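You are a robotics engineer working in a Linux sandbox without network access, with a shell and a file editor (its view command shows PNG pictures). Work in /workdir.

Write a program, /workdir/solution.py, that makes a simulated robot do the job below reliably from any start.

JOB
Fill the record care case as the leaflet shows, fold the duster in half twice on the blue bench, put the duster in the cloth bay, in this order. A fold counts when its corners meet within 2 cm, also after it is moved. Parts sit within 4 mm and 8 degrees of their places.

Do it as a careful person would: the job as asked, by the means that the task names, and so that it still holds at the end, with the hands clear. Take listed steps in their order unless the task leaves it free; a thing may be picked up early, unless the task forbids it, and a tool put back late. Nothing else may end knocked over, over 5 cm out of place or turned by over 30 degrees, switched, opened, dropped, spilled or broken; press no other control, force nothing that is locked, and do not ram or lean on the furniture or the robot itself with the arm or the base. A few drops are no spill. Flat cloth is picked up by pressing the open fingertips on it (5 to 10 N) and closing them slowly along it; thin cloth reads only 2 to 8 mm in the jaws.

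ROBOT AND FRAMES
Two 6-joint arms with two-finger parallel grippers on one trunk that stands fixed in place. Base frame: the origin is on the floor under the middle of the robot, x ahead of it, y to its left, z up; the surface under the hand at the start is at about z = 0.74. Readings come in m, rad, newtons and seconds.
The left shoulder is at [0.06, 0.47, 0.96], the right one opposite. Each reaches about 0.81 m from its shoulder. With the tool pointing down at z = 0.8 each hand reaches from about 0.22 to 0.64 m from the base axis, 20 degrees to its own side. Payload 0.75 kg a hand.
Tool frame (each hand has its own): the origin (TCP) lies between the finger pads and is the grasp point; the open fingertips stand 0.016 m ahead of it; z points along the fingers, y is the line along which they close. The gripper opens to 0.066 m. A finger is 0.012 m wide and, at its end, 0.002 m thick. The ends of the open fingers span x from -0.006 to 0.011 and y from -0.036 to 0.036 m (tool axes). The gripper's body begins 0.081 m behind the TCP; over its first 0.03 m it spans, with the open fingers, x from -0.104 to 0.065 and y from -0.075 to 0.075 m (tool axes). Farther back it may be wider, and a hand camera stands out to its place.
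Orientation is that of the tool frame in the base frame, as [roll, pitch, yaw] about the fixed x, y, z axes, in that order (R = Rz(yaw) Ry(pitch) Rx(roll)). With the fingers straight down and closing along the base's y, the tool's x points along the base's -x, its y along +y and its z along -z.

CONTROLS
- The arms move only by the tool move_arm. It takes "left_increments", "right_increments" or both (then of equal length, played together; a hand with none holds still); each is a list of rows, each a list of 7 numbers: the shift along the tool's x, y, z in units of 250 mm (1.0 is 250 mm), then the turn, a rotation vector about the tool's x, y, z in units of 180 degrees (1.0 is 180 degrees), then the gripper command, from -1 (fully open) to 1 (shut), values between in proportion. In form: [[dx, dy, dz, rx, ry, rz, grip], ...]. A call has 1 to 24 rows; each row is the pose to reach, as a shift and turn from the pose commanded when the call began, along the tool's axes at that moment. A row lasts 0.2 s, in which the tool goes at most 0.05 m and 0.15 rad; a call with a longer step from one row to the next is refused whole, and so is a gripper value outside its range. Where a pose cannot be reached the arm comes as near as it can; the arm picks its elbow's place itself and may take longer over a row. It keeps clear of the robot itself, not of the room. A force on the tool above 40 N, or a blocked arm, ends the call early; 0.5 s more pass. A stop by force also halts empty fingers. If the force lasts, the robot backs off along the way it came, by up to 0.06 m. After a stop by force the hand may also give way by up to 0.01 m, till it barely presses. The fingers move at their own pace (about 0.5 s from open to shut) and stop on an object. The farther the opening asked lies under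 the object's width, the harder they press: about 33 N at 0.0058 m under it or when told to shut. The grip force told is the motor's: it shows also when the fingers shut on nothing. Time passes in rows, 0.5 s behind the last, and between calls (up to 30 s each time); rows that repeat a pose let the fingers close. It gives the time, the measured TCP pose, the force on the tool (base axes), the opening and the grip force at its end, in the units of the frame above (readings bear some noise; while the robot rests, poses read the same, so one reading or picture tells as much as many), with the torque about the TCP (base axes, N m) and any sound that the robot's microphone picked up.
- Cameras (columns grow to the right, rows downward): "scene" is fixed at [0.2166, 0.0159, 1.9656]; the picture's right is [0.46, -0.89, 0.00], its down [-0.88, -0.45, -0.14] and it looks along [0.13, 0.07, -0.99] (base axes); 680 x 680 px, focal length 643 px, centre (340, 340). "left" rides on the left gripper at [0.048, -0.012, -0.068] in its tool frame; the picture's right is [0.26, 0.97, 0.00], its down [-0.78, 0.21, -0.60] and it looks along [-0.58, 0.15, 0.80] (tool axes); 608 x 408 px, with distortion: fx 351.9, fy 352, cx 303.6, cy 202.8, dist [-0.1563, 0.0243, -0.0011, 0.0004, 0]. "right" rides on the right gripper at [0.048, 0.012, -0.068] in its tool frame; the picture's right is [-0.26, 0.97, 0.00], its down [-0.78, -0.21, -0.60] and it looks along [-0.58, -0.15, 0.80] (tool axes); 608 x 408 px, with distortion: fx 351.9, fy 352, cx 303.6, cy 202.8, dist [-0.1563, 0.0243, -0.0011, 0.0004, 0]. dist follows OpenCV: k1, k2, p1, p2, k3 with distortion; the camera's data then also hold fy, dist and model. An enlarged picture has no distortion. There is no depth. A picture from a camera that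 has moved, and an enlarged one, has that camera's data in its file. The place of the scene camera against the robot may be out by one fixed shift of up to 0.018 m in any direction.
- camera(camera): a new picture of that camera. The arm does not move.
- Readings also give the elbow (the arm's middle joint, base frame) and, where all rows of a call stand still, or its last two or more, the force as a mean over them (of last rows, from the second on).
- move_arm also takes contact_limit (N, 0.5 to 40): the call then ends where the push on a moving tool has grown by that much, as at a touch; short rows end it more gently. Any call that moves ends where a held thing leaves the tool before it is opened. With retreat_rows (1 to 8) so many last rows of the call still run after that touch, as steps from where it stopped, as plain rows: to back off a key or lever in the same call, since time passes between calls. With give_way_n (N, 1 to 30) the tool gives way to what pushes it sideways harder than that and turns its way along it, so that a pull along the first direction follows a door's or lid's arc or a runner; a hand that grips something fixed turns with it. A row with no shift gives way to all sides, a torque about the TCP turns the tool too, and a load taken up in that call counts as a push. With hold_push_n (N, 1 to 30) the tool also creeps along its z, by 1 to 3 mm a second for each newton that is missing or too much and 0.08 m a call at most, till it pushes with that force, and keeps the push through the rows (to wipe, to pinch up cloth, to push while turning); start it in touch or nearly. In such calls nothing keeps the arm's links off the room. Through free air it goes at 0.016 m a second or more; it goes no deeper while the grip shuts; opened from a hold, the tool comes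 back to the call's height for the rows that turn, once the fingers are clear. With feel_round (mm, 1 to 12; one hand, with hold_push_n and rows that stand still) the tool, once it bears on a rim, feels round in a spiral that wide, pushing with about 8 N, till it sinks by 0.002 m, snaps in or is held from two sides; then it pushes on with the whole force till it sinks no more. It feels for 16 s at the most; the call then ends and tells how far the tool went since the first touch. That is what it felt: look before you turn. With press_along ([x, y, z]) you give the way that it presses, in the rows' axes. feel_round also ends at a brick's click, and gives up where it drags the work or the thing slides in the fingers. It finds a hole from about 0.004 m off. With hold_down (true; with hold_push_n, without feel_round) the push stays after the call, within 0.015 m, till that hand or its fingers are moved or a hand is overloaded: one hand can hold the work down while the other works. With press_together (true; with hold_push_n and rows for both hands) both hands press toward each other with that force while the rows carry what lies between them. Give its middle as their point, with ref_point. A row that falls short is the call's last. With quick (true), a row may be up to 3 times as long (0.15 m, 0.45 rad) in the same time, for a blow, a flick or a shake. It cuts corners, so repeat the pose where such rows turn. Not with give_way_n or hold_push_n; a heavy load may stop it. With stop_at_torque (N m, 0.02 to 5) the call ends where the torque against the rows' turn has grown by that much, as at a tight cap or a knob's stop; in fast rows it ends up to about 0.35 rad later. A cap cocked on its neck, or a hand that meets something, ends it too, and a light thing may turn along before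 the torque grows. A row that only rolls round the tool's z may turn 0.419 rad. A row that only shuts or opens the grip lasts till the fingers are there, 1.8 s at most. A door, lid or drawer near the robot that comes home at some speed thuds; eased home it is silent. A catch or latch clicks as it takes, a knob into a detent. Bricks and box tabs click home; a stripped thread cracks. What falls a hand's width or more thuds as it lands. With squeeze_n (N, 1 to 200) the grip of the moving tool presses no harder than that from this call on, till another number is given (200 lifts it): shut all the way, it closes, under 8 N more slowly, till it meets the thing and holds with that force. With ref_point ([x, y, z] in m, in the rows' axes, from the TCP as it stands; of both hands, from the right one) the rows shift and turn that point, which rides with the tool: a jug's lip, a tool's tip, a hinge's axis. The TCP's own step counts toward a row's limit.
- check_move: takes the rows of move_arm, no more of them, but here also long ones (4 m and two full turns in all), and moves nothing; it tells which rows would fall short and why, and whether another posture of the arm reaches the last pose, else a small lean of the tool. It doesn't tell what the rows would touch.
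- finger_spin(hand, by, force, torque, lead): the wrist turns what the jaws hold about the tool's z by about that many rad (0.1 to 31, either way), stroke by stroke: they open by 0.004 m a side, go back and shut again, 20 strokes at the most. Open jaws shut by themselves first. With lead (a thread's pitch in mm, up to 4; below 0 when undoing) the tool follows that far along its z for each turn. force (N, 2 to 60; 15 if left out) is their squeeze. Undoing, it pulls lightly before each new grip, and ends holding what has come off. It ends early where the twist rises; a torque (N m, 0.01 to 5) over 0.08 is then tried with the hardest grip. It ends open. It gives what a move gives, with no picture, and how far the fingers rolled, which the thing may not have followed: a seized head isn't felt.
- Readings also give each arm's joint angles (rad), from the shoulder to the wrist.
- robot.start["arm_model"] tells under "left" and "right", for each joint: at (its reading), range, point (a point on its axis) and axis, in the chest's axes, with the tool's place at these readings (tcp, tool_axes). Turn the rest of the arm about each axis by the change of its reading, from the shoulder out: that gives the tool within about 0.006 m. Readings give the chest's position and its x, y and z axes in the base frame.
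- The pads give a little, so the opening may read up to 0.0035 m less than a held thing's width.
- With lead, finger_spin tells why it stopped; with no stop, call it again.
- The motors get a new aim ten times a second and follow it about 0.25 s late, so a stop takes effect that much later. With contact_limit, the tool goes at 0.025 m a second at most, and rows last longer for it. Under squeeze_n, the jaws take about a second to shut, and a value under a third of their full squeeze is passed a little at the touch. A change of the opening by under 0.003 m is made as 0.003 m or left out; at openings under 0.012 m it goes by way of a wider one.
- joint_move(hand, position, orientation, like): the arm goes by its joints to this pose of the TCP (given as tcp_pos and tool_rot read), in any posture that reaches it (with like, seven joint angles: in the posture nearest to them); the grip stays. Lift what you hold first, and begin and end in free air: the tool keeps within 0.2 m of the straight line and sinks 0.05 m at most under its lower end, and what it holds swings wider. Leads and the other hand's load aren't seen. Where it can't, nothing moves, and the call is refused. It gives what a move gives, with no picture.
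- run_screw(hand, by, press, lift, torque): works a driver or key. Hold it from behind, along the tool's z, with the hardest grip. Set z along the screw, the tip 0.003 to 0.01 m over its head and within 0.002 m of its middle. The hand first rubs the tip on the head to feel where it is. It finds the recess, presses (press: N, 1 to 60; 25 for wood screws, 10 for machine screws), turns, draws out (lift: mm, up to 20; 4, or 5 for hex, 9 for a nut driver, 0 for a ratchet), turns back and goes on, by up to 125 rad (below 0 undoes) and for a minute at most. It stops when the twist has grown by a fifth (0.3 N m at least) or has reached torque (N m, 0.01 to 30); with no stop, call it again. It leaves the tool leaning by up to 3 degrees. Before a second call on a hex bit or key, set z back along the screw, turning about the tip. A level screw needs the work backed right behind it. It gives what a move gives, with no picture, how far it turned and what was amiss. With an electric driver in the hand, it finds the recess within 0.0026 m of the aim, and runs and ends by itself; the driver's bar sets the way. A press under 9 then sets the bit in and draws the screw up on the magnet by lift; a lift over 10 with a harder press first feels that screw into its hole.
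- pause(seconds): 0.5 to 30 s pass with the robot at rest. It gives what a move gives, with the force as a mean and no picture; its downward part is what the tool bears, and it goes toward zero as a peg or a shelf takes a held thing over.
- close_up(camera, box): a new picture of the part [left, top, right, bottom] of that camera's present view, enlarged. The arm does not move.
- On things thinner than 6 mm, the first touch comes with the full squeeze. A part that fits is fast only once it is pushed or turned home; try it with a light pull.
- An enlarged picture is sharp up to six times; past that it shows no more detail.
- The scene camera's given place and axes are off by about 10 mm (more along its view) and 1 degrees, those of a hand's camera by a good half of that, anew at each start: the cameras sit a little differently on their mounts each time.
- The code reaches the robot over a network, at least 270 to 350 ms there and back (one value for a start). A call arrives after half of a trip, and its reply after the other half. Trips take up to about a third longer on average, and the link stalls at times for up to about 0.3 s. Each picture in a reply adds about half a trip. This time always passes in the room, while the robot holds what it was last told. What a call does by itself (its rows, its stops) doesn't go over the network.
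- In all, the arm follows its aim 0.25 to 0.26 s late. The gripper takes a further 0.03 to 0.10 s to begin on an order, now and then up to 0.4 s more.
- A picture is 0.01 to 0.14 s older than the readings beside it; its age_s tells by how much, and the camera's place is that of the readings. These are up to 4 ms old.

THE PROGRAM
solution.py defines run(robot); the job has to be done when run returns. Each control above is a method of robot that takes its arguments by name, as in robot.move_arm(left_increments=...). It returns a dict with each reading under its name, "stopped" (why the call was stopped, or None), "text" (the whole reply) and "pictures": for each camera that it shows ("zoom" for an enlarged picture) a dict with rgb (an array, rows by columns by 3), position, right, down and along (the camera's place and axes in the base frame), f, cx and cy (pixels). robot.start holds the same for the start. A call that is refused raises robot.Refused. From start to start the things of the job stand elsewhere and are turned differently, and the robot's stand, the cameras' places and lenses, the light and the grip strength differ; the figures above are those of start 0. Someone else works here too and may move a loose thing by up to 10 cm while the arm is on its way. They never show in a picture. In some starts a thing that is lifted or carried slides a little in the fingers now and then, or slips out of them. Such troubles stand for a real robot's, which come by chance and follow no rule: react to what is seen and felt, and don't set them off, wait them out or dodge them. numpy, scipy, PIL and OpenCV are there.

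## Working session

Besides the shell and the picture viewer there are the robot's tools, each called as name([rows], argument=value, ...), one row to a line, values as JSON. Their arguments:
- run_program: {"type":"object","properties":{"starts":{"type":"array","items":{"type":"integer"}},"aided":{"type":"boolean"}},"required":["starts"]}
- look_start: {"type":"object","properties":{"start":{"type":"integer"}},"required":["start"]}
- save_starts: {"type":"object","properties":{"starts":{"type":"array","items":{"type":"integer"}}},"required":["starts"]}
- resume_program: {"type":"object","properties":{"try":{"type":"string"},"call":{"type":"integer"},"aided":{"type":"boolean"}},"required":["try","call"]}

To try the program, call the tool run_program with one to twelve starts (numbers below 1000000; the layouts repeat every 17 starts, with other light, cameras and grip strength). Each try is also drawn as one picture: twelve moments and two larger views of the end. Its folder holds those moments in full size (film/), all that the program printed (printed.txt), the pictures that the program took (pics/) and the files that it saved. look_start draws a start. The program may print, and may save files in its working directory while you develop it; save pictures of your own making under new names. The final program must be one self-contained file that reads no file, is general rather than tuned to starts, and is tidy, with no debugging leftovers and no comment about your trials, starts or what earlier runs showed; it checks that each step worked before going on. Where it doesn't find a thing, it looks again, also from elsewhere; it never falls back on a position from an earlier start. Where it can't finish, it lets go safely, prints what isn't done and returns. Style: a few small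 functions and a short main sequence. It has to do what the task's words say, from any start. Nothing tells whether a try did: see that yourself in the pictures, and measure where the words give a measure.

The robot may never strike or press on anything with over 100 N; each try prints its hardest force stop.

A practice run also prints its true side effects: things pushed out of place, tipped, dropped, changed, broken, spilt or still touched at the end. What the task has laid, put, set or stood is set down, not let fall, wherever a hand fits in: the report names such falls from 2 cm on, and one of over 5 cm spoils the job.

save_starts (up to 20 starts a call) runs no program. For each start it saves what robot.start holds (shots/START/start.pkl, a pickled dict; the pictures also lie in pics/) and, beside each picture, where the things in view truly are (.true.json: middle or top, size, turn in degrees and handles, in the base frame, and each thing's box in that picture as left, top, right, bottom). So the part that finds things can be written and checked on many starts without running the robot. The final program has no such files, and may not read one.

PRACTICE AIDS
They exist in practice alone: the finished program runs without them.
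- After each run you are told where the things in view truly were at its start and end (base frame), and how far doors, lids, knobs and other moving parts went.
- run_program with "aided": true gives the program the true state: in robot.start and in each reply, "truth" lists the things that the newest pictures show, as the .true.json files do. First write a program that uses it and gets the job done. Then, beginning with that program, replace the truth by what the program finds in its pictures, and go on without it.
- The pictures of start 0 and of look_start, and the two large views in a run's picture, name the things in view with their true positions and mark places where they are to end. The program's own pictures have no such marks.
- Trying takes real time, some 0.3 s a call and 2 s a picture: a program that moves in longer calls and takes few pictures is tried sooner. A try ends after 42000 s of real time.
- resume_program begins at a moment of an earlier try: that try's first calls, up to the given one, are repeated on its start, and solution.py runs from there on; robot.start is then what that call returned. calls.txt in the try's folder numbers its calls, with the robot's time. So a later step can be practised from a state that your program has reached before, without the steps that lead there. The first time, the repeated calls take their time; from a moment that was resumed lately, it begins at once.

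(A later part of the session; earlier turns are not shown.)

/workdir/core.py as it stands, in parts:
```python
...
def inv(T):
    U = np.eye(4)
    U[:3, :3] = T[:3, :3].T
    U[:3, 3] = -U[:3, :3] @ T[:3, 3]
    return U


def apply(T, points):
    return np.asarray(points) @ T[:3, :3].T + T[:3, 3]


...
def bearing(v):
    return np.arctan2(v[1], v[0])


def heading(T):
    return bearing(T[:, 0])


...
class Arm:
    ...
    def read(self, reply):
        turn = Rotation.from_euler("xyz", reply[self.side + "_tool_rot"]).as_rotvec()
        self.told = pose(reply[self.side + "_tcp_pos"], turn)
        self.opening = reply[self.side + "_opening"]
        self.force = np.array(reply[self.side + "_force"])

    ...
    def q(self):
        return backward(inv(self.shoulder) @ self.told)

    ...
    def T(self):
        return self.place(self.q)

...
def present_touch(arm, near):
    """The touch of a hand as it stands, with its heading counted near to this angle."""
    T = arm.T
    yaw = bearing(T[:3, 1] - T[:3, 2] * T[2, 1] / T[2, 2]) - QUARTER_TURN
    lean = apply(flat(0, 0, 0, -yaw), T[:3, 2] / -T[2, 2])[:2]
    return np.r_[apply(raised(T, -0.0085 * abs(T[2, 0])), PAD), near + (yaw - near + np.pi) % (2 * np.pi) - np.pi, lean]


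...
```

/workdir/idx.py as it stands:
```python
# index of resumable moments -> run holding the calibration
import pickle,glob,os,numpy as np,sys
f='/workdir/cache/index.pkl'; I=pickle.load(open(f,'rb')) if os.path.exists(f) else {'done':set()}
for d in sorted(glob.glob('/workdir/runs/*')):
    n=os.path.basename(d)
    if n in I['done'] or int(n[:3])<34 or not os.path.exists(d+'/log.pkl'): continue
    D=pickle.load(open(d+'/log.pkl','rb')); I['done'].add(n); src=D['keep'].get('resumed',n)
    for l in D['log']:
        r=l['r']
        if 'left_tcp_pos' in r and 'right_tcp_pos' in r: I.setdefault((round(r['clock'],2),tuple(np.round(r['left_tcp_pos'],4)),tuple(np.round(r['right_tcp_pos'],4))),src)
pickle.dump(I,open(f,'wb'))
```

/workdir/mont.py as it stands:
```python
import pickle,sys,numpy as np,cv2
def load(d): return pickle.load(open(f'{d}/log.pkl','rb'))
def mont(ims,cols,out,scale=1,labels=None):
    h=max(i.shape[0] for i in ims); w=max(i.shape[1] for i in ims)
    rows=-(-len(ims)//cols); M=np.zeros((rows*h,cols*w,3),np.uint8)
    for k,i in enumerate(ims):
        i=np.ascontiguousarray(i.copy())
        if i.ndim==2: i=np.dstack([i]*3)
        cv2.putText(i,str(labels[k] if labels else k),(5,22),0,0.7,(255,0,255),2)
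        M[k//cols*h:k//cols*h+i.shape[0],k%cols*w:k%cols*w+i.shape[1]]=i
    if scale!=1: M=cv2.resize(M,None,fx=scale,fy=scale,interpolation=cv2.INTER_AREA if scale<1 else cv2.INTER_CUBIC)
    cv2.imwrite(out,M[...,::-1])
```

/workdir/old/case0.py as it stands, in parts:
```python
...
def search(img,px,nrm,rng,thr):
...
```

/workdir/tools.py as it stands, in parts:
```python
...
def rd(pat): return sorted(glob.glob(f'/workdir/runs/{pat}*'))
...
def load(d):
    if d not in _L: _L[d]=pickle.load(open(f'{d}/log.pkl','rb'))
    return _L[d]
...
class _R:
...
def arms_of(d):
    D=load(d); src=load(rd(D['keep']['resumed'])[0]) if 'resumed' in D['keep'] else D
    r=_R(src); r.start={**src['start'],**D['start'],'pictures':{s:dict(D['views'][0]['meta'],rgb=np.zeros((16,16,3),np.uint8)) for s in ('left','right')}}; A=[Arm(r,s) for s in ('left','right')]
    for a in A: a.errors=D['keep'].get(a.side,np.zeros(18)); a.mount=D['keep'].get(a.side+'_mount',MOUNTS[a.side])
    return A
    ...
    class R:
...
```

```bash
cd /workdir; cat > t98.py <<'E'
import sys,re
from tools import *
rows=[]
for r in sys.argv[1:]:
  for d in rd(r):
    try: t=open(d+'/notes.txt').read(); D=load(d)
    except: continue
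    m=re.search(r'\[(\d+) \d+\] LIFTED (\S+) (\S+) (\S+).*?TRUE released (\S+) d .*? top (\S+)',t,re.S)
    if not m: continue
    b=t[:m.start()]; p=re.findall(r"\[(\d+) \d+\] pressed",b)[-1]; q=re.findall(r"\[(\d+) \d+\] pinched (.*)",b)[-1]; c=re.findall(r'TRUE released (\S+)',b)
    if not c: continue
    c=np.array(eval(c[-1]),float); s=np.array(eval(m.group(5))); h=np.array(eval(m.group(4))); hr,hl=np.array(eval(m.group(2))),np.array(eval(m.group(3))); L,R=arms_of(d); case=D['keep']['case']
    ls=[l for l in D['log'] if int(p)-1<=l['n']<=int(q[0]) and l['call']=='move_arm']; out=[]
    for l in (ls[0],ls[-2]):
        L.read(l['r']); R.read(l['r'])
        for a,mid,sg in ((R,c[1:3].mean(0),1),(L,c[[0,3]].mean(0),-1)):
            e=apply(inv(case),present_touch(a,1.57)[:3])*1000-mid; out+=[e[0],sg*e[1],a.T[2,1]*100,np.degrees(present_touch(a,1.57)[3]-heading(case)-bearing(c[0]+c[3]-c[1]-c[2]))]
    rows.append([(s[3,0]-s[0,0]+s[2,0]-s[1,0])/2,s[2,1]-s[1,1],s[3,1]-s[0,1],*out,*[x[1] for x in eval(q[1])],h[2,2]-h[1,2],h[3,2]-h[0,2],(h[2,1]-h[1,1]+h[3,1]-h[0,1])/2,hl[2]-hr[2],hl[1]-hr[1],np.linalg.norm(c[0]-c[1]),np.linalg.norm(c[2]-c[3]),np.linalg.norm(c[2]-c[1]),np.linalg.norm(c[0]-c[3]),np.linalg.norm(c[0]-c[2])-np.linalg.norm(c[1]-c[3]),int(d.split('start')[1])%17])
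A=np.array(rows); np.save('cache/skew.npy',A)
names='skew near far pRx pRin pRroll pRyaw pLx pLin pLroll pLyaw sRx sRin sRroll sRyaw sLx sLin sLroll sLyaw oR oL hangR hangL hangskew dz width nearside farside rside lside shear'.split()
print(len(A)); C=np.corrcoef(A.T)
for k,n in enumerate(names): print('%-9s %6.1f +- %.1f  r %5.2f %5.2f %5.2f   by layout'%(n,A[:,k].mean(),A[:,k].std(),*C[k,:3]),[round(A[A[:,-1]==l,k].mean().item(),1) for l in (1,4,8,2,6,7)])
E
python3 t98.py 160 161 162 163 164 165 166 167 168 169 170 175 176 179 188 215
```

```text
182
skew        -0.5 +- 1.3  r  1.00  0.87 -0.36   by layout [0.6, -0.2, -0.6, -0.9, -1.1, -2.0]
near        -0.4 +- 2.3  r  0.87  1.00 -0.17   by layout [1.2, 0.1, -0.5, -0.6, -1.6, -2.9]
far         -1.9 +- 1.1  r -0.36 -0.17  1.00   by layout [-1.8, -2.3, -2.0, -1.6, -1.8, -2.0]
pRx         -1.1 +- 1.2  r  0.23  0.25  0.09   by layout [-0.4, -1.6, -0.5, -0.6, -1.1, -2.6]
pRin        10.8 +- 0.9  r -0.07 -0.14 -0.14   by layout [10.6, 11.0, 10.9, 10.3, 11.5, 10.9]
pRroll      -0.1 +- 0.2  r  0.07  0.09  0.06   by layout [-0.0, -0.0, -0.2, -0.1, -0.1, -0.2]
pRyaw       -1.3 +- 1.1  r -0.59 -0.51  0.03   by layout [-2.9, -1.2, -1.1, -0.6, -0.3, -0.3]
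pLx          1.4 +- 1.3  r -0.14 -0.14  0.16   by layout [1.3, 0.7, 2.1, 1.1, 1.5, 2.2]
pLin        11.4 +- 0.7  r  0.22  0.14 -0.05   by layout [11.3, 11.6, 11.2, 11.6, 11.4, 10.9]
pLroll      -0.6 +- 0.3  r  0.04  0.03 -0.21   by layout [-0.6, -0.5, -0.7, -0.4, -0.7, -0.6]
pLyaw        0.6 +- 0.3  r  0.12  0.20  0.03   by layout [0.6, 0.7, 0.5, 0.7, 0.5, 0.2]
sRx         -1.3 +- 1.3  r  0.23  0.24  0.00   by layout [-0.6, -1.8, -0.6, -0.9, -1.5, -2.6]
sRin        12.0 +- 1.0  r -0.09 -0.13 -0.16   by layout [12.0, 12.0, 12.3, 11.5, 12.6, 12.2]
sRroll      -0.1 +- 0.3  r -0.09 -0.01  0.06   by layout [-0.2, 0.1, -0.1, -0.1, 0.1, -0.2]
sRyaw       -1.3 +- 1.1  r -0.59 -0.52  0.05   by layout [-2.8, -1.2, -1.2, -0.5, -0.3, -0.3]
sLx          3.0 +- 1.5  r -0.10 -0.11  0.13   by layout [3.2, 2.0, 3.7, 2.9, 2.9, 3.9]
sLin        12.1 +- 0.7  r  0.17  0.08 -0.04   by layout [12.1, 12.2, 12.1, 12.2, 12.3, 11.8]
sLroll      -1.1 +- 0.4  r -0.05 -0.02 -0.10   by layout [-1.3, -0.8, -1.3, -1.0, -1.1, -1.1]
sLyaw        0.6 +- 0.3  r  0.19  0.31  0.07   by layout [0.7, 0.7, 0.6, 0.7, 0.5, 0.2]
oR           1.8 +- 0.1  r -0.12 -0.04 -0.08   by layout [1.8, 1.8, 1.8, 1.8, 1.8, 1.8]
oL           1.8 +- 0.1  r -0.09  0.00  0.13   by layout [1.8, 1.8, 1.8, 1.8, 1.8, 1.8]
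hangR       -1.2 +- 0.7  r  0.17  0.09 -0.07   by layout [-1.0, -1.4, -1.1, -1.2, -1.2, -1.5]
hangL        0.4 +- 0.7  r  0.06  0.02 -0.21   by layout [0.5, 0.4, 0.3, 0.3, 0.4, 0.1]
hangskew     0.2 +- 0.7  r  0.32  0.24  0.04   by layout [0.4, 0.2, 0.0, 0.1, -0.1, 0.0]
dz           7.1 +- 4.1  r -0.08 -0.04  0.15   by layout [9.4, 4.7, 5.2, 9.1, 7.8, 5.9]
width      276.2 +- 1.5  r  0.06  0.12  0.02   by layout [276.3, 276.2, 276.5, 276.2, 275.3, 276.8]
nearside   298.3 +- 0.5  r  0.18  0.16 -0.04   by layout [298.3, 298.3, 298.3, 298.3, 298.3, 297.9]
farside    296.9 +- 0.5  r -0.04 -0.12  0.01   by layout [296.7, 296.8, 297.1, 296.7, 297.0, 297.1]
rside      295.1 +- 1.7  r  0.38  0.43  0.02   by layout [295.8, 295.8, 295.7, 295.6, 294.5, 291.8]
lside      294.0 +- 1.7  r -0.39 -0.41 -0.03   by layout [293.3, 293.3, 293.4, 293.3, 293.7, 298.3]
shear       -1.8 +- 0.8  r -0.26 -0.25  0.03   by layout [-2.1, -1.8, -1.8, -2.0, -1.9, -0.7]
```

```bash
cd /workdir && wc -l src/*.py && cat build.sh
```

```text
  117 src/10_geometry.py
  178 src/20_vision.py
  189 src/25_parts.py
  277 src/30_arm.py
  169 src/35_scene.py
  178 src/40_plan.py
  254 src/50_pack.py
  419 src/60_cloth.py
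   48 src/70_main.py
 1829 total
#!/bin/bash
# build.sh [experiment.py] : src -> solution.py (with the harness if an experiment is named)
cd /workdir; python3 idx.py; cat src/*.py > core.py
if [ -n "$1" ]; then cat core.py dev.py "$@" > solution.py; else cp core.py solution.py; fi
python3 -m py_compile solution.py
```

```bash
cd /workdir && cat src/60_cloth.py
```

```text
# ---------------------------------------------------------------- seeing the duster

SIDE = 0.2995
HALF = SIDE / 2 + 0.02  # the most that a folded side may measure
Patch = namedtuple("Patch", "area border")  # points all over the duster, and along its edge where that is not hidden


def yellow_patch(view, middle, half, faint=0.5):
    """The duster as the view shows it within half of a point, with what its sheen makes faint; None if it does not."""
    cell = half / 280
    ticks = np.arange(-half, half, cell)
    points = lift(grid(middle[0] + ticks, middle[1] + ticks), middle[2]).reshape(len(ticks), len(ticks), 3)
    pixels = view.project(points)
    yellow, known = -view.tints(pixels)[..., 1], view.shows(pixels)
    _, labels = cv2.connectedComponents(cv2.morphologyEx(((yellow > faint) & known).astype(np.uint8), cv2.MORPH_OPEN, np.ones((3, 3))))
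    area = ((np.bincount(labels.ravel(), (yellow > 0.8).ravel()) * cell ** 2 > min(0.002, 0.1 * half ** 2))[labels] & (labels > 0)).astype(np.uint8)
    if not area.any():
        return None
    cv2.drawContours(area, cv2.findContours(area, cv2.RETR_EXTERNAL, cv2.CHAIN_APPROX_NONE)[0], -1, 1, -1)
    edge = cv2.morphologyEx(area, cv2.MORPH_GRADIENT, cv2.getStructuringElement(cv2.MORPH_CROSS, (3, 3)))
    return Patch(points[area > 0], points[edge & cv2.erode(known.astype(np.uint8), np.ones((7, 7)), borderValue=0) > 0])


def beside_case(scene, view):
    """The view with the case and its parts blanked out."""
    view = without(view, scene.places)
    hide(view, apply(scene.case, grid((-1, 1), (-1, 1), (0, 1)) * (*CASE, RIM)))
    return view


def four_corners(patch):
    """Corners of the straight sides that fit a patch, leftward round from the near right; None if a side is hidden."""
    corners = cv2.boxPoints(cv2.minAreaRect(patch.area[:, :2].astype(np.float32))).astype(float)
    around = corners - corners.mean(0)
    corners, points = corners[np.argsort(np.arctan2(around[:, 1], around[:, 0]))], patch.border[:, :2]
    for width in (0.025, 0.012, 0.006):
        lines = []
        for start, end in zip(corners, np.roll(corners, -1, 0)):
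            along, length = unit(end - start), np.linalg.norm(end - start)
            s, d = ((points - start) @ [[along[0], -along[1]], [along[1], along[0]]]).T
            side = (np.abs(d) < width) & (s > width) & (s < length - width)
            if side.sum() < 40 or np.ptp(s[side]) < 0.4 * length:
                return None
            dx, dy, x, y = cv2.fitLine(points[side].astype(np.float32) * 1000, cv2.DIST_HUBER, 0, 0.01, 0.001).ravel()
            lines.append(np.cross((x / 1000, y / 1000, 1), (dx, dy, 0)))
        crossings = np.cross(np.roll(lines, 1, 0), lines)
        corners = crossings[:, :2] / crossings[:, 2:]
    return lift(corners, BENCH)


def overview(scene):
    """A new picture of the fixed camera."""
    view = View(scene.robot.camera(camera="scene")["pictures"]["scene"])
    view.T = scene.whole.T
    return view


def find_duster(scene, view):
    return yellow_patch(beside_case(scene, view), scene.case[:3, 3] + (0.1, 0.3, 0), 0.55)


def see_duster(scene, arm):
    """Its corners as this hand's camera sees them, looking from other sides where that is needed."""
    scene.latest = overview(scene)
    patch = find_duster(scene, scene.latest)
    for attempt, turn in enumerate(TURNS):
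        area = patch.area if patch else apply(scene.case, lift(grid((-0.1, 0.2), (0.2, 0.6)), 0))
        middle, size = (area.min(0) + area.max(0)) / 2, np.ptp(area, axis=0).max()
        if view := look_at(scene, arm, middle, 0.25 + 0.75 * size + 0.05 * min(attempt, 2), turn):
            patch = yellow_patch(beside_case(scene, view), middle, 0.6 * size + 0.08)
            if patch and (corners := four_corners(patch)) is not None:
                park(scene, arm)
                return corners
    raise Unfinished("the duster's outline was not found")


def duster_moved(scene):
    """Whether the fixed camera now shows it where the bench was bare, or bare bench where it was."""
    views = scene.latest, overview(scene)
    patches = [find_duster(scene, view) for view in views]
    return any(patch and shows_bench(view, patch.area[None, ::3]).mean() > 0.02 for patch, view in zip(patches, views[::-1]))


def spans(corners):
    """Its two lengths away from the robot and its two lengths across."""
    return np.linalg.norm(corners[[[1, 2], [3, 2]]] - corners[[[0, 3], [0, 1]]], axis=-1)


def edge_touch(corners, side, inset):
    """The touch inside the middle of a side, heading inward; the sides are right, far, left and near."""
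    start, end = corners[side], corners[(side + 1) % 4]
    inward = np.cross((0, 0, 1), unit(end - start))
    return np.r_[(start + end) / 2 + inset * inward, bearing(inward), 0, 0]


# ---------------------------------------------------------------- handling cloth
# A touch is where the fingertips are, their heading, and how they lean ahead and to the left (as tangents).

def touch_at(frame, x, y, z, yaw, ahead=0, left=0):
    return np.r_[apply(frame, (x, y, z)), heading(frame) + yaw, ahead, left]


def touching(touch):
    """The tool pose for a touch."""
    ahead, left = flat(0, 0, 0, touch[3])[:3, :2].T
    z = unit(touch[4] * ahead + touch[5] * left - (0, 0, 1))
    y, T = unit(left - z * (left @ z)), np.eye(4)
    T[:3, :3] = np.c_[np.cross(y, z), y, z]
    return raised(pose(touch[:3]) @ T, 0.0085 * abs(T[2, 0])) @ pose(-PAD)


def present_touch(arm, near):
    """The touch of a hand as it stands, with its heading counted near to this angle."""
    T = arm.T
    yaw = bearing(T[:3, 1] - T[:3, 2] * T[2, 1] / T[2, 2]) - QUARTER_TURN
    lean = apply(flat(0, 0, 0, -yaw), T[:3, 2] / -T[2, 2])[:2]
    return np.r_[apply(raised(T, -0.0085 * abs(T[2, 0])), PAD), near + (yaw - near + np.pi) % (2 * np.pi) - np.pi, lean]


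def reaching(arm, touch, level):
    """That pose, leaning farther where the arm's reach needs it; level turns the hand so that it need not roll."""
    out = unit(apply(flat(0, 0, 0, -touch[3]), touch[:3] - arm.foot[:3, 3])[:2])
    against = min(out @ unit(touch[4:]), 0) * min(np.linalg.norm(touch[4:]) / 0.3, 1)
    more = (np.arctan(out[1] / out[0]), np.sign(out[0]), 0) if level else (0, *unit(out - against * unit(touch[4:])))
    for lean in np.tan(np.arange(0, 1.25, 0.01)):
        T = touching(touch + lean * np.r_[0, 0, 0, more])
        if arm.joints(T)[2] > 0.7 and arm.joints(T)[1] < 1.15:
            return T
    raise Unfinished("the duster is out of the %s hand's reach" % arm.side)


def joint_paths(routes, step, level=False):
    """Each arm's way along its route of touches, all in step."""
    legs = [np.linalg.norm(np.diff(route, axis=0) * np.repeat([1, 0.15], 3), axis=1) for route in routes.values()]
    marks = np.r_[0, np.cumsum(np.max(legs, axis=0))]
    ticks = np.linspace(0, marks[-1], int(marks[-1] / step) + 2)[1:]
    between = {arm: np.transpose([np.interp(ticks, marks, column) for column in np.transpose(route)]) for arm, route in routes.items()}
    return {arm: [arm.joints(reaching(arm, touch, level)) for touch in touches] for arm, touches in between.items()}


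def pushing(aim, push):
    """The joint aim with as much on top as makes the soft joints press straight down by push newtons."""
    levers = [forward(aim)[2, 3] - forward(aim + step)[2, 3] for step in 1e-4 * np.eye(6)]
    return aim + push * GIVE * levers / 1e-4


def press(scene, touches, openings, pushes):
    """Press the open fingertips on the cloth; gives the joint aims that keep them so."""
    poses, aims = {arm: reaching(arm, touch, True) for arm, touch in touches.items()}, {}
    if any(hand_room(scene, T, opening, None) < 0.001 for T, opening in zip(poses.values(), openings)):
        raise Unfinished("there is no room for the hand at the duster")
    for (arm, T), opening, push in zip(poses.items(), openings, pushes):
        arm.grip = opening
        travel(scene, arm, raised(T, 0.04))
        down = arm.leads([arm.joints(raised(T, height)) for height in np.linspace(0.036, 0, 13)], False)
        aims[arm] = down + [pushing(down[-1], push * share) for share in (0.5, 1, 1, 1)]
    if duster_moved(scene):
        raise Retry("the duster is not where it was")
    play(aims)
    return {arm: rows[-1] for arm, rows in aims.items()}


def set_jaws(aims, openings):
    """Take the jaws to these openings at these aims. Cloth that shifts in them can end a call early."""
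    for arm, opening in zip(aims, openings):
        arm.grip = opening
    for _ in range(2):
        with suppress(Retry):
            return play({arm: [aim] for arm, aim in aims.items()})


def holds_cloth(arm):
    return arm.grip == 0 and arm.opening > 0.0008


def carry(routes, step=0.015):
    """Take the pinched cloth from where the hands are along their routes."""
    paths = joint_paths({arm: [present_touch(arm, route[0][3]), *route] for arm, route in routes.items()}, step)
    for _ in range(4):
        try:
            play({arm: arm.leads(path, True) for arm, path in paths.items()})
            paths = None
        except Retry:
            done = sum(np.linalg.norm(np.array(path) - arm.q, axis=1) for arm, path in paths.items()).argmin()
            paths = {arm: path[done:] for arm, path in paths.items()}
        if not all(map(holds_cloth, routes)):
            raise Retry("the duster is not in the jaws")
        if not paths:
            return
    raise Retry("an arm is held up")


def ruck(scene, touches, openings, pushes):
    """Push up a low wave in all layers, and leave it standing."""
    aims = press(scene, touches, openings, pushes)
    for gathered in np.linspace(0, 0.0165, 5)[1:]:
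        set_jaws(aims, openings - gathered)
    with suppress(Retry):
        play({arm: arm.leads(arm.line(arm.T, raised(arm.T, 0.03), 0.005), True) for arm in touches})
    scene.latest = overview(scene)


def pinch(scene, touches, openings, pushes, creep=0, steps=10):
    """Press on the cloth, shut the jaws along it while the touches creep by so much, and lift the tips clear."""
    aims = press(scene, touches, openings, pushes)
    ways = {arm: arm.joints(reaching(arm, touch + creep, True)) - arm.joints(reaching(arm, touch, True)) for arm, touch in touches.items()}
    for share in np.r_[1:steps + 1, steps] / steps:
        set_jaws({arm: aims[arm] + share * ways[arm] for arm in aims}, np.multiply(openings, 1 - share))
    carry({arm: [present_touch(arm, touch[3]) + (0, 0, 0.01, 0, 0, 0)] for arm, touch in touches.items()}, 0.004)


def pinch_wave(scene, touches, openings, pushes):
    """Pinch a wave in one go, before its inner layer can sink away.

    The left jaws go astride its crest, which their camera shows jutting out at the duster's edge.
    """
    (_, left), cell = touches, 0.00025
    view, frame = left.look(), flat(*touches[left][:4])
    outs, asides = np.arange(0, 0.016, cell), np.arange(-0.011, 0.011, cell)
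    points = apply(frame, lift(grid(outs, asides), 0.018)).reshape(len(outs), len(asides), 3)
    juts = cell * (view.tints(view.project(points))[..., 1] < -0.45).sum(0)
    crest = np.average(asides, weights=np.maximum(juts - juts.max() + 0.001, 0))
    touches[left][:3] = apply(frame, (max(juts.max() - 0.011, -0.003), crest - 0.0003, 0))
    pinch(scene, touches, openings, pushes, steps=1)


def release(scene, arms):
    """Open the jaws slowly where they are, and take the hands away."""
    aims = {arm: backward(inv(arm.shoulder) @ arm.aim) for arm in arms if arm.grip == 0}
    for opening in (0.008, 0.014, 0.02):
        set_jaws(aims, (opening, opening))
    for arm in arms:
        persist(arm.follow, arm.line(arm.T, raised(arm.T, 0.04), 0.006))
    for arm in arms:
        park(scene, arm)


def slide(scene, touches, goal):
    """Pull the cloth over the bench under the first hand's open fingertips; a second hand holds it down."""
    press(scene, touches, [OPEN, OPEN], [5, 20])
    arm, start = next(iter(touches.items()))
    path = [arm.q] + joint_paths({arm: [start, goal]}, 0.008, True)[arm]
    ways = np.clip(np.diff(path, axis=0) / 0.0012, -1, 1)
    ways[:, 1] = 1
    aims = [pushing(arm.lead(q, way), 5) for q, way in zip(path[1:], ways)]
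    play({arm: aims + aims[-1:]})
    release(scene, touches)


# ---------------------------------------------------------------- folding the duster
# Both hands pinch the ends of the fold line and lift it, so that the halves hang side by side. They are laid down
# trailing, as a layer that is pushed keeps a wave; the second time they are drawn up over the bench's edge.
# Two layers are first rucked up with wide jaws, or the pinch would take the upper one alone.
# Pairs of figures are for the right and the left hand. The routes are the right hand's touches: in the folding frame
# for the folds, in the case's frame into the bay.

SPREAD = np.array([0.17, 0.19])  # the middle of the duster before it is folded
LUMP = 0.006  # more than this in the jaws is no plain fold
Grip = namedtuple("Grip", "action nearer openings pushes")
Fold = namedtuple("Fold", "insets leans grips thickness route")
ONE_LAYER = [Grip(pinch, nearer=(0.001, 0.001), openings=(0.04, 0.04), pushes=(14, 14))]
TWO_LAYERS = [Grip(ruck, nearer=(0.0055, 0.0003), openings=(0.057, 0.0525), pushes=(25, 27)),
              Grip(pinch_wave, nearer=(0.0015, 0), openings=(0.028, 0.028), pushes=(22, 20))]
FIRST_FOLD = Fold(insets=(0.01, 0.012), leans=(0.45, 0), grips=ONE_LAYER, thickness=0.0008, route=[
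    (0.14, 0.065, 0.16, 1.27, 0.5, 0), (0.108, 0.095, 0.16, 0.97, 0.5, 0), (0.073, 0.145, 0.16, 0.67, 0.5, 0),
    (0.03, 0.216, 0.147, 0.3, 0.4, 0.1), (0.032, 0.178, 0.125, 0.23, 0.3, 0.1), (0.035, 0.135, 0.095, 0.15, 0.2, 0.1),
    (0.037, 0.098, 0.06, 0.09, 0.1, 0.1), (0.04, 0.069, 0.025, 0.05, 0.1, 0.1), (0.04, 0.049, 0.004, 0.02, 0.1, 0.1)])
SECOND_FOLD = Fold(insets=(0.0145, 0.011), leans=(0.5, -0.25), grips=TWO_LAYERS, thickness=0.0021, route=[
    (-0.03, 0.061, 0.15, QUARTER_TURN, 0.5, 0.2), (-0.03, 0.061, 0.04, QUARTER_TURN, 0.5, 0.4),
    (0.02, 0.061, 0.012, QUARTER_TURN, 0.5, 0.3), (0.15, 0.061, 0.005, QUARTER_TURN, 0.5, 0.3)])
INTO_BAY = [
    (0.03, 0.222, 0.052, 0.55, 0.3, 0.3), (0.05, 0.172, 0.056, 0.2, 0.3, 0.3), (0.063, 0.1, 0.052, 0.02, 0.3, 0.2),
    (0.052, 0.052, 0.042, -0.15, 0.3, 0.2), (0.002, 0.029, 0.026, -0.3, 0.3, 0.2), (-0.056, 0.018, 0.014, -0.37, 0.3, 0.2)]


def folding_frame(scene, left, right):
    """A frame on the bench's near edge, between the arms and clear of the case's left wall."""
    leftmost = apply(scene.case, lift(outline(CASE, 0, 0.01)[0], 0))[:, 1].max()
    return flat(scene.edge, max(leftmost, (left.foot + right.foot)[1, 3] / 2 + 0.02), BENCH)


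def next_pull(frame, corners):
    """The pull by one side that the open duster needs to lie flat and square where both hands reach it, if any."""
    slack, off = SIDE - spans(corners).min(1), SPREAD - apply(inv(frame), corners.mean(0))[:2]
    askew = abs(edge_touch(corners, 0, 0)[3] - QUARTER_TURN)
    if slack.max() < 0.011 and np.abs(off).max() < 0.015 and askew < 0.08:
        return None
    axis = slack.argmax() if slack.max() > 0.011 else np.abs(off).argmax()
    outward = np.eye(2)[axis] * np.sign(off[axis])
    start = edge_touch(corners, int(np.round(bearing(outward) / QUARTER_TURN) + 1) % 4, 0.04)
    goal = touch_at(frame, *SPREAD + (SIDE / 2 - 0.04) * outward, 0, bearing(-outward))
    goal[:2] += outward * max(slack[axis] + 0.005 - (goal - start)[:2] @ outward, 0)
    for touch in (start, goal):
        touch[3] = (touch[3] + 0.75 * np.pi) % np.pi - 0.75 * np.pi
    return start, goal


def smooth(scene, left, right, corners, slack):
    """Take a wave out of the once folded duster: one hand holds its near end, the other draws the far end away."""
    away = unit(corners[1:3].sum(0) - corners[[0, 3]].sum(0))
    start = np.r_[edge_touch(corners, 1, 0.05)[:3], bearing(away), 0, 0]
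    hold = np.r_[edge_touch(corners, 3, 0.05)[:3], bearing(away) + QUARTER_TURN, 0.5, 0]
    slide(scene, {left: start, right: hold}, start + np.r_[(slack - 0.002) * away, 0, 0, 0])


def line_ends(scene, left, right, corners, way, grip):
    """The touches at the ends of the fold line; the right one lies farther in where the case is in its way."""
    for inset in way.insets[0] + np.arange(0, 0.013, 0.002):
        touch = edge_touch(corners, 0, inset) + (-grip.nearer[0], 0, 0, 0, way.leans[0], 0)
        if hand_room(scene, reaching(right, touch, True), grip.openings[0], None) > 0.001:
            break
    return {right: touch, left: np.r_[edge_touch(corners, 2, way.insets[1])[:3] - (grip.nearer[1], 0, 0), touch[3], way.leans[1], 0]}


def fold(scene, left, right, corners, way):
    """Fold the duster along the line from the middle of its right side to the middle of its left side."""
    for grip in way.grips:
        grip.action(scene, line_ends(scene, left, right, corners, way, grip), grip.openings, grip.pushes)
    if not way.thickness < left.opening < LUMP:
        raise Retry("the left jaws have missed a layer, or hold a lump")
    lifted = {arm: present_touch(arm, QUARTER_TURN) + (0, 0, 0.15, 0, 0, 0) for arm in (right, left)}
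    carry({arm: [touch] for arm, touch in lifted.items()})
    for arm, touch in lifted.items():
        arm.trim = arm.trim + arm.joints(reaching(arm, touch, False)) - arm.q
    width = np.linalg.norm((lifted[left] - lifted[right])[:2]) + 0.004
    route = [touch_at(folding_frame(scene, left, right), *touch) for touch in way.route]
    carry({right: route, left: [touch + (width * np.cos(touch[3]), width * np.sin(touch[3]), 0, 0, way.leans[1] - touch[4], 0) for touch in route]})
    release(scene, [left, right])


def fold_twice(scene, arms):
    """Look at the duster and take the next step with it, till it lies folded in four."""
    left, right = arms
    for _ in range(16):
        corners = see_duster(scene, left)
        lengths = spans(corners).max(1)
        folded = lengths < 0.7 * SIDE
        if (lengths[folded] > HALF).any():
            raise Unfinished("the duster's corners do not meet")
        if folded.all():
            return
        try:
            if folded.any() and (slack := SIDE - spans(corners)[0].min()) > 0.008:
                smooth(scene, left, right, corners, slack)
            elif folded.any():
                fold(scene, left, right, corners, SECOND_FOLD)
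            elif pull := next_pull(folding_frame(scene, left, right), corners):
                slide(scene, {left: pull[0]}, pull[1])
            else:
                fold(scene, left, right, corners, FIRST_FOLD)
        except Retry:
            release(scene, arms)
    raise Unfinished("the duster could not be folded")


# ---------------------------------------------------------------- putting the duster in its bay

def corner_tip(scene, arm, guess, inward):
    """Where a corner's tip is, from two close views, as it may stand up."""
    crossings, points = [], []
    for turn in (-0.6, 0.4):
        view = look_at(scene, arm, guess + 0.01 * inward, 0.18, turn)
        patch = view and yellow_patch(beside_case(scene, view), guess + 0.03 * inward, 0.07)
        if patch is None:
            raise Retry("the duster's corner is not where it was")
        depths = patch.area @ inward
        points.append(patch.area[depths < depths.min() + 0.001].mean(0))
        ray = unit(points[-1] - view.T[:3, 3])
        crossings.append(np.eye(3) - np.outer(ray, ray))
    return np.r_[np.linalg.solve(sum(crossings), sum(map(np.dot, crossings, points)))[:2], BENCH]


def draw_in(scene, arm, bite):
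    """Take the closed corner, where all layers join, and draw the duster in a curve over the wall into the bay.

    One finger holds the layers down; the other, a little lower, sweeps the tip up against it.
    A small bite takes all layers, where a large one would take only the upper two.
    """
    corners = see_duster(scene, arm)
    inward = unit(corners[3] - corners[1])
    ahead, tip = np.cross(inward, (0, 0, 1)), corner_tip(scene, arm, corners[1], inward)
    opening = bite + 0.005
    touch = np.r_[tip + (bite - opening / 2) * inward + 0.007 * ahead, bearing(ahead), 0.2, 0.05]
    pinch(scene, {arm: touch}, [opening], [20], np.r_[(opening / 2 + 0.002) * inward, 0, 0, 0.07])
    carry({arm: [touch_at(scene.case, *touch) for touch in INTO_BAY]}, 0.01)


def in_bay(scene, arm):
    """Whether the hand's camera shows the duster inside the bay, no larger than a neat quarter."""
    middle = apply(scene.case, (*BAY[0], FLOOR + 0.004))
    view = look_at(scene, arm, middle + (0, 0.03, 0), 0.42, 0)
    patch = view and yellow_patch(without(view, scene.places), middle, 0.2, faint=0.65)
    park(scene, arm)
    if patch is None:
        return False
    size = cv2.minAreaRect(patch.area[:, :2].astype(np.float32))[1]
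    return within(BAY, apply(inv(scene.case), patch.area)).min() > -0.012 and max(size) < HALF


def stow(scene, arms):
    """Lay the folded duster in the bay, and see that all is in its place."""
    right = arms[1]
    for bite in (0.02, 0.023, 0.026, 0.03):
        survey(scene, arms)
        try:
            draw_in(scene, right, bite)
            break
        except Retry:
            continue
        finally:
            release(scene, [right])
    survey(scene, arms)
    if not in_bay(scene, right):
        raise Unfinished("the duster does not lie folded in its bay")
    for part in PARTS:
        if not scene.seated(part):
            raise Unfinished("the %s has left its pocket" % part.name)
```

```bash
cd /workdir && cat t98.py && cat e93.py rv.py co.py to.sh && cat e76.py
```

```text
import sys,re
from tools import *
rows=[]
for r in sys.argv[1:]:
  for d in rd(r):
    try: t=open(d+'/notes.txt').read(); D=load(d)
    except: continue
    m=re.search(r'\[(\d+) \d+\] LIFTED (\S+) (\S+) (\S+).*?TRUE released (\S+) d .*? top (\S+)',t,re.S)
    if not m: continue
    b=t[:m.start()]; p=re.findall(r"\[(\d+) \d+\] pressed",b)[-1]; q=re.findall(r"\[(\d+) \d+\] pinched (.*)",b)[-1]; c=re.findall(r'TRUE released (\S+)',b)
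    if not c: continue
    c=np.array(eval(c[-1]),float); s=np.array(eval(m.group(5))); h=np.array(eval(m.group(4))); hr,hl=np.array(eval(m.group(2))),np.array(eval(m.group(3))); L,R=arms_of(d); case=D['keep']['case']
    ls=[l for l in D['log'] if int(p)-1<=l['n']<=int(q[0]) and l['call']=='move_arm']; out=[]
    for l in (ls[0],ls[-2]):
        L.read(l['r']); R.read(l['r'])
        for a,mid,sg in ((R,c[1:3].mean(0),1),(L,c[[0,3]].mean(0),-1)):
            e=apply(inv(case),present_touch(a,1.57)[:3])*1000-mid; out+=[e[0],sg*e[1],a.T[2,1]*100,np.degrees(present_touch(a,1.57)[3]-heading(case)-bearing(c[0]+c[3]-c[1]-c[2]))]
    rows.append([(s[3,0]-s[0,0]+s[2,0]-s[1,0])/2,s[2,1]-s[1,1],s[3,1]-s[0,1],*out,*[x[1] for x in eval(q[1])],h[2,2]-h[1,2],h[3,2]-h[0,2],(h[2,1]-h[1,1]+h[3,1]-h[0,1])/2,hl[2]-hr[2],hl[1]-hr[1],np.linalg.norm(c[0]-c[1]),np.linalg.norm(c[2]-c[3]),np.linalg.norm(c[2]-c[1]),np.linalg.norm(c[0]-c[3]),np.linalg.norm(c[0]-c[2])-np.linalg.norm(c[1]-c[3]),int(d.split('start')[1])%17])
A=np.array(rows); np.save('cache/skew.npy',A)
names='skew near far pRx pRin pRroll pRyaw pLx pLin pLroll pLyaw sRx sRin sRroll sRyaw sLx sLin sLroll sLyaw oR oL hangR hangL hangskew dz width nearside farside rside lside shear'.split()
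print(len(A)); C=np.corrcoef(A.T)
for k,n in enumerate(names): print('%-9s %6.1f +- %.1f  r %5.2f %5.2f %5.2f   by layout'%(n,A[:,k].mean(),A[:,k].std(),*C[k,:3]),[round(A[A[:,-1]==l,k].mean().item(),1) for l in (1,4,8,2,6,7)])
def offs(S,label,*arms):
    S.robot.camera(camera='scene'); c=apply(inv(S.case),truth_corners(S.robot,S))*1000
    for a in arms: S.robot.close_up(camera=a.side,box=[200,0,500,225])
    note('OFFS %s skew %.1f far %.0f near %.0f top %.0f'%(label,(c[3,0]-c[0,0]+c[2,0]-c[1,0])/2,c[3,1]-c[0,1],c[2,1]-c[1,1],thing(S.robot,'duster')['top_z']*1000-740),*tips(S,*arms),*[present_touch(a,0)[4:].round(2) for a in arms])
F1=[0]; _rel=release; _fold1=fold
def release(S,arms):
    if not F1[0]: return _rel(S,arms)
    F1[0]=0; offs(S,'laid',*arms)
    aims={arm:backward(inv(arm.shoulder)@arm.aim) for arm in arms}
    for o in (0.008,0.014,0.02): set_jaws(aims,(o,o))
    offs(S,'open',*arms); _rel(S,arms); offs(S,'free')
def fold(S,L,R,c,way):
    if way is FIRST_FOLD:
        F1[0]=1; k=variant(len(ROUTES)); note('ROUTE',k); way=way._replace(route=ROUTES[k])
    return _fold1(S,L,R,c,way._replace(thickness=0))
def _ruck(S,t,o,p): N[0]+=1; ruck(S,t,o,p); brief(S,'wave',*t)
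TWO_LAYERS[0]=TWO_LAYERS[0]._replace(action=_ruck)
def _hang(r,routes,*a):
    S=SC and SC[-1]
    if N[0] and len(routes)==2 and min(a.T[2,3] for a in routes)>BENCH+0.1:
        R,L=routes; c=truth_corners(S.robot,S)*1000; h={a:present_touch(a,1.57)[:3]*1000 for a in (L,R)}
        u=unit(h[L]-h[R]); s=(c-h[R])@u; d=np.linalg.norm(c-h[R]-s[:,None]*u,axis=1); P=np.c_[s,d]
        note('HANG spread %d'%np.linalg.norm(P[:,None]-P,axis=-1).max(),'o %.1f/%.1f'%(R.opening*1000,L.opening*1000)); raise Unfinished('enough')
wrap('carry',_hang)
LUMP=0.02
def alter(**cols):
    r=np.array(FIRST_FOLD.route,float)
    for k,v in cols.items(): r[-len(v):,'x y z yaw ahead left'.split().index(k)]=v
    return r
ROUTES=[alter(left=[0,-0.1,-0.1]),alter(y=[0.065,0.052]),alter(yaw=[0.26,0.21,0.15,0.09,0.02]),alter(x=[0.022,0.025,0.03,0.036,0.042,0.047])]

def peek(S,label,*arms):
    for a in arms: a.look()
    S.robot.camera(camera='scene'); note('PEEK',label,[(a.side[0],mm(a.opening).item(),round(a.force[2].item())) for a in arms],*tips(S,*arms),mi(apply(inv(S.case),truth_corners(S.robot,S))[:,:2]))
def cloth_only(robot):
    arms=[Arm(robot,'left'),Arm(robot,'right')]
    S=get_ready(robot,arms); KEEP['case']=S.case
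    for a in arms: KEEP[a.side]=a.errors; KEEP[a.side+'_bench']=a.bench
    v=S.zoom(apply(S.case,(0.15,0,0)),0.38); S.find_leaflet(v); S.find_parts(v,PARTS)
    return S,arms
def main(robot):
    S,arms=cloth_only(robot)
    with suppress(Unfinished): fold_twice(S,arms)
run=harness(main)
#!/bin/bash
for d in /workdir/runs/$1*; do echo "$(grep -o 'ROUTE.*' $d/notes.txt | head -1| cut -c7-) ${d##*start} $(grep -oE 'OFFS .* top [0-9]+|HANG.*' $d/notes.txt | sed -E 's/OFFS //; s/ (skew|far|near|top) / /g' | tr '\n' '|') $(grep -E 'OFFS laid' $d/notes.txt | sed -E 's/.*top [0-9]+//; s/ +/ /g')"; done | sort

def brief(S,label,*arms):
    S.robot.camera(camera='scene'); c=apply(inv(S.case),truth_corners(S.robot,S))[:,:2]
    for a in arms: a.look()
    note('PEEK',label,[(a.side[0],mm(a.opening).item(),round(a.force[2].item())) for a in arms],'far',mi(c[0]),mi(c[3]-c[0]),'near',mi(c[1]),mi(c[2]-c[1]),thing(S.robot,'duster')['top_z'])
N=[0]
def _sj(r,aims,o):
    if N[0]==1 and len(o)==2 and abs(o[0]-TWO_LAYERS[0].openings[0]+0.0165)<1e-6: brief(SC[-1],'held',*aims)
wrap('set_jaws',_sj)
def _ruck(S,t,o,p):
    N[0]+=1; TWO_LAYERS[1]=TWO_LAYERS[1]._replace(**VARIANTS[variant(len(VARIANTS))]); ruck(S,t,o,p); brief(S,'wave',*t)
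def _pinch2(S,t,o,p): pinch_wave(S,t,o,p); brief(S,'shut',*t)
ONE_LAYER[0]=ONE_LAYER[0]._replace(action=pinch); TWO_LAYERS[:]=TWO_LAYERS[0]._replace(action=_ruck),TWO_LAYERS[1]._replace(action=_pinch2)
VARIANTS=[{}]
```

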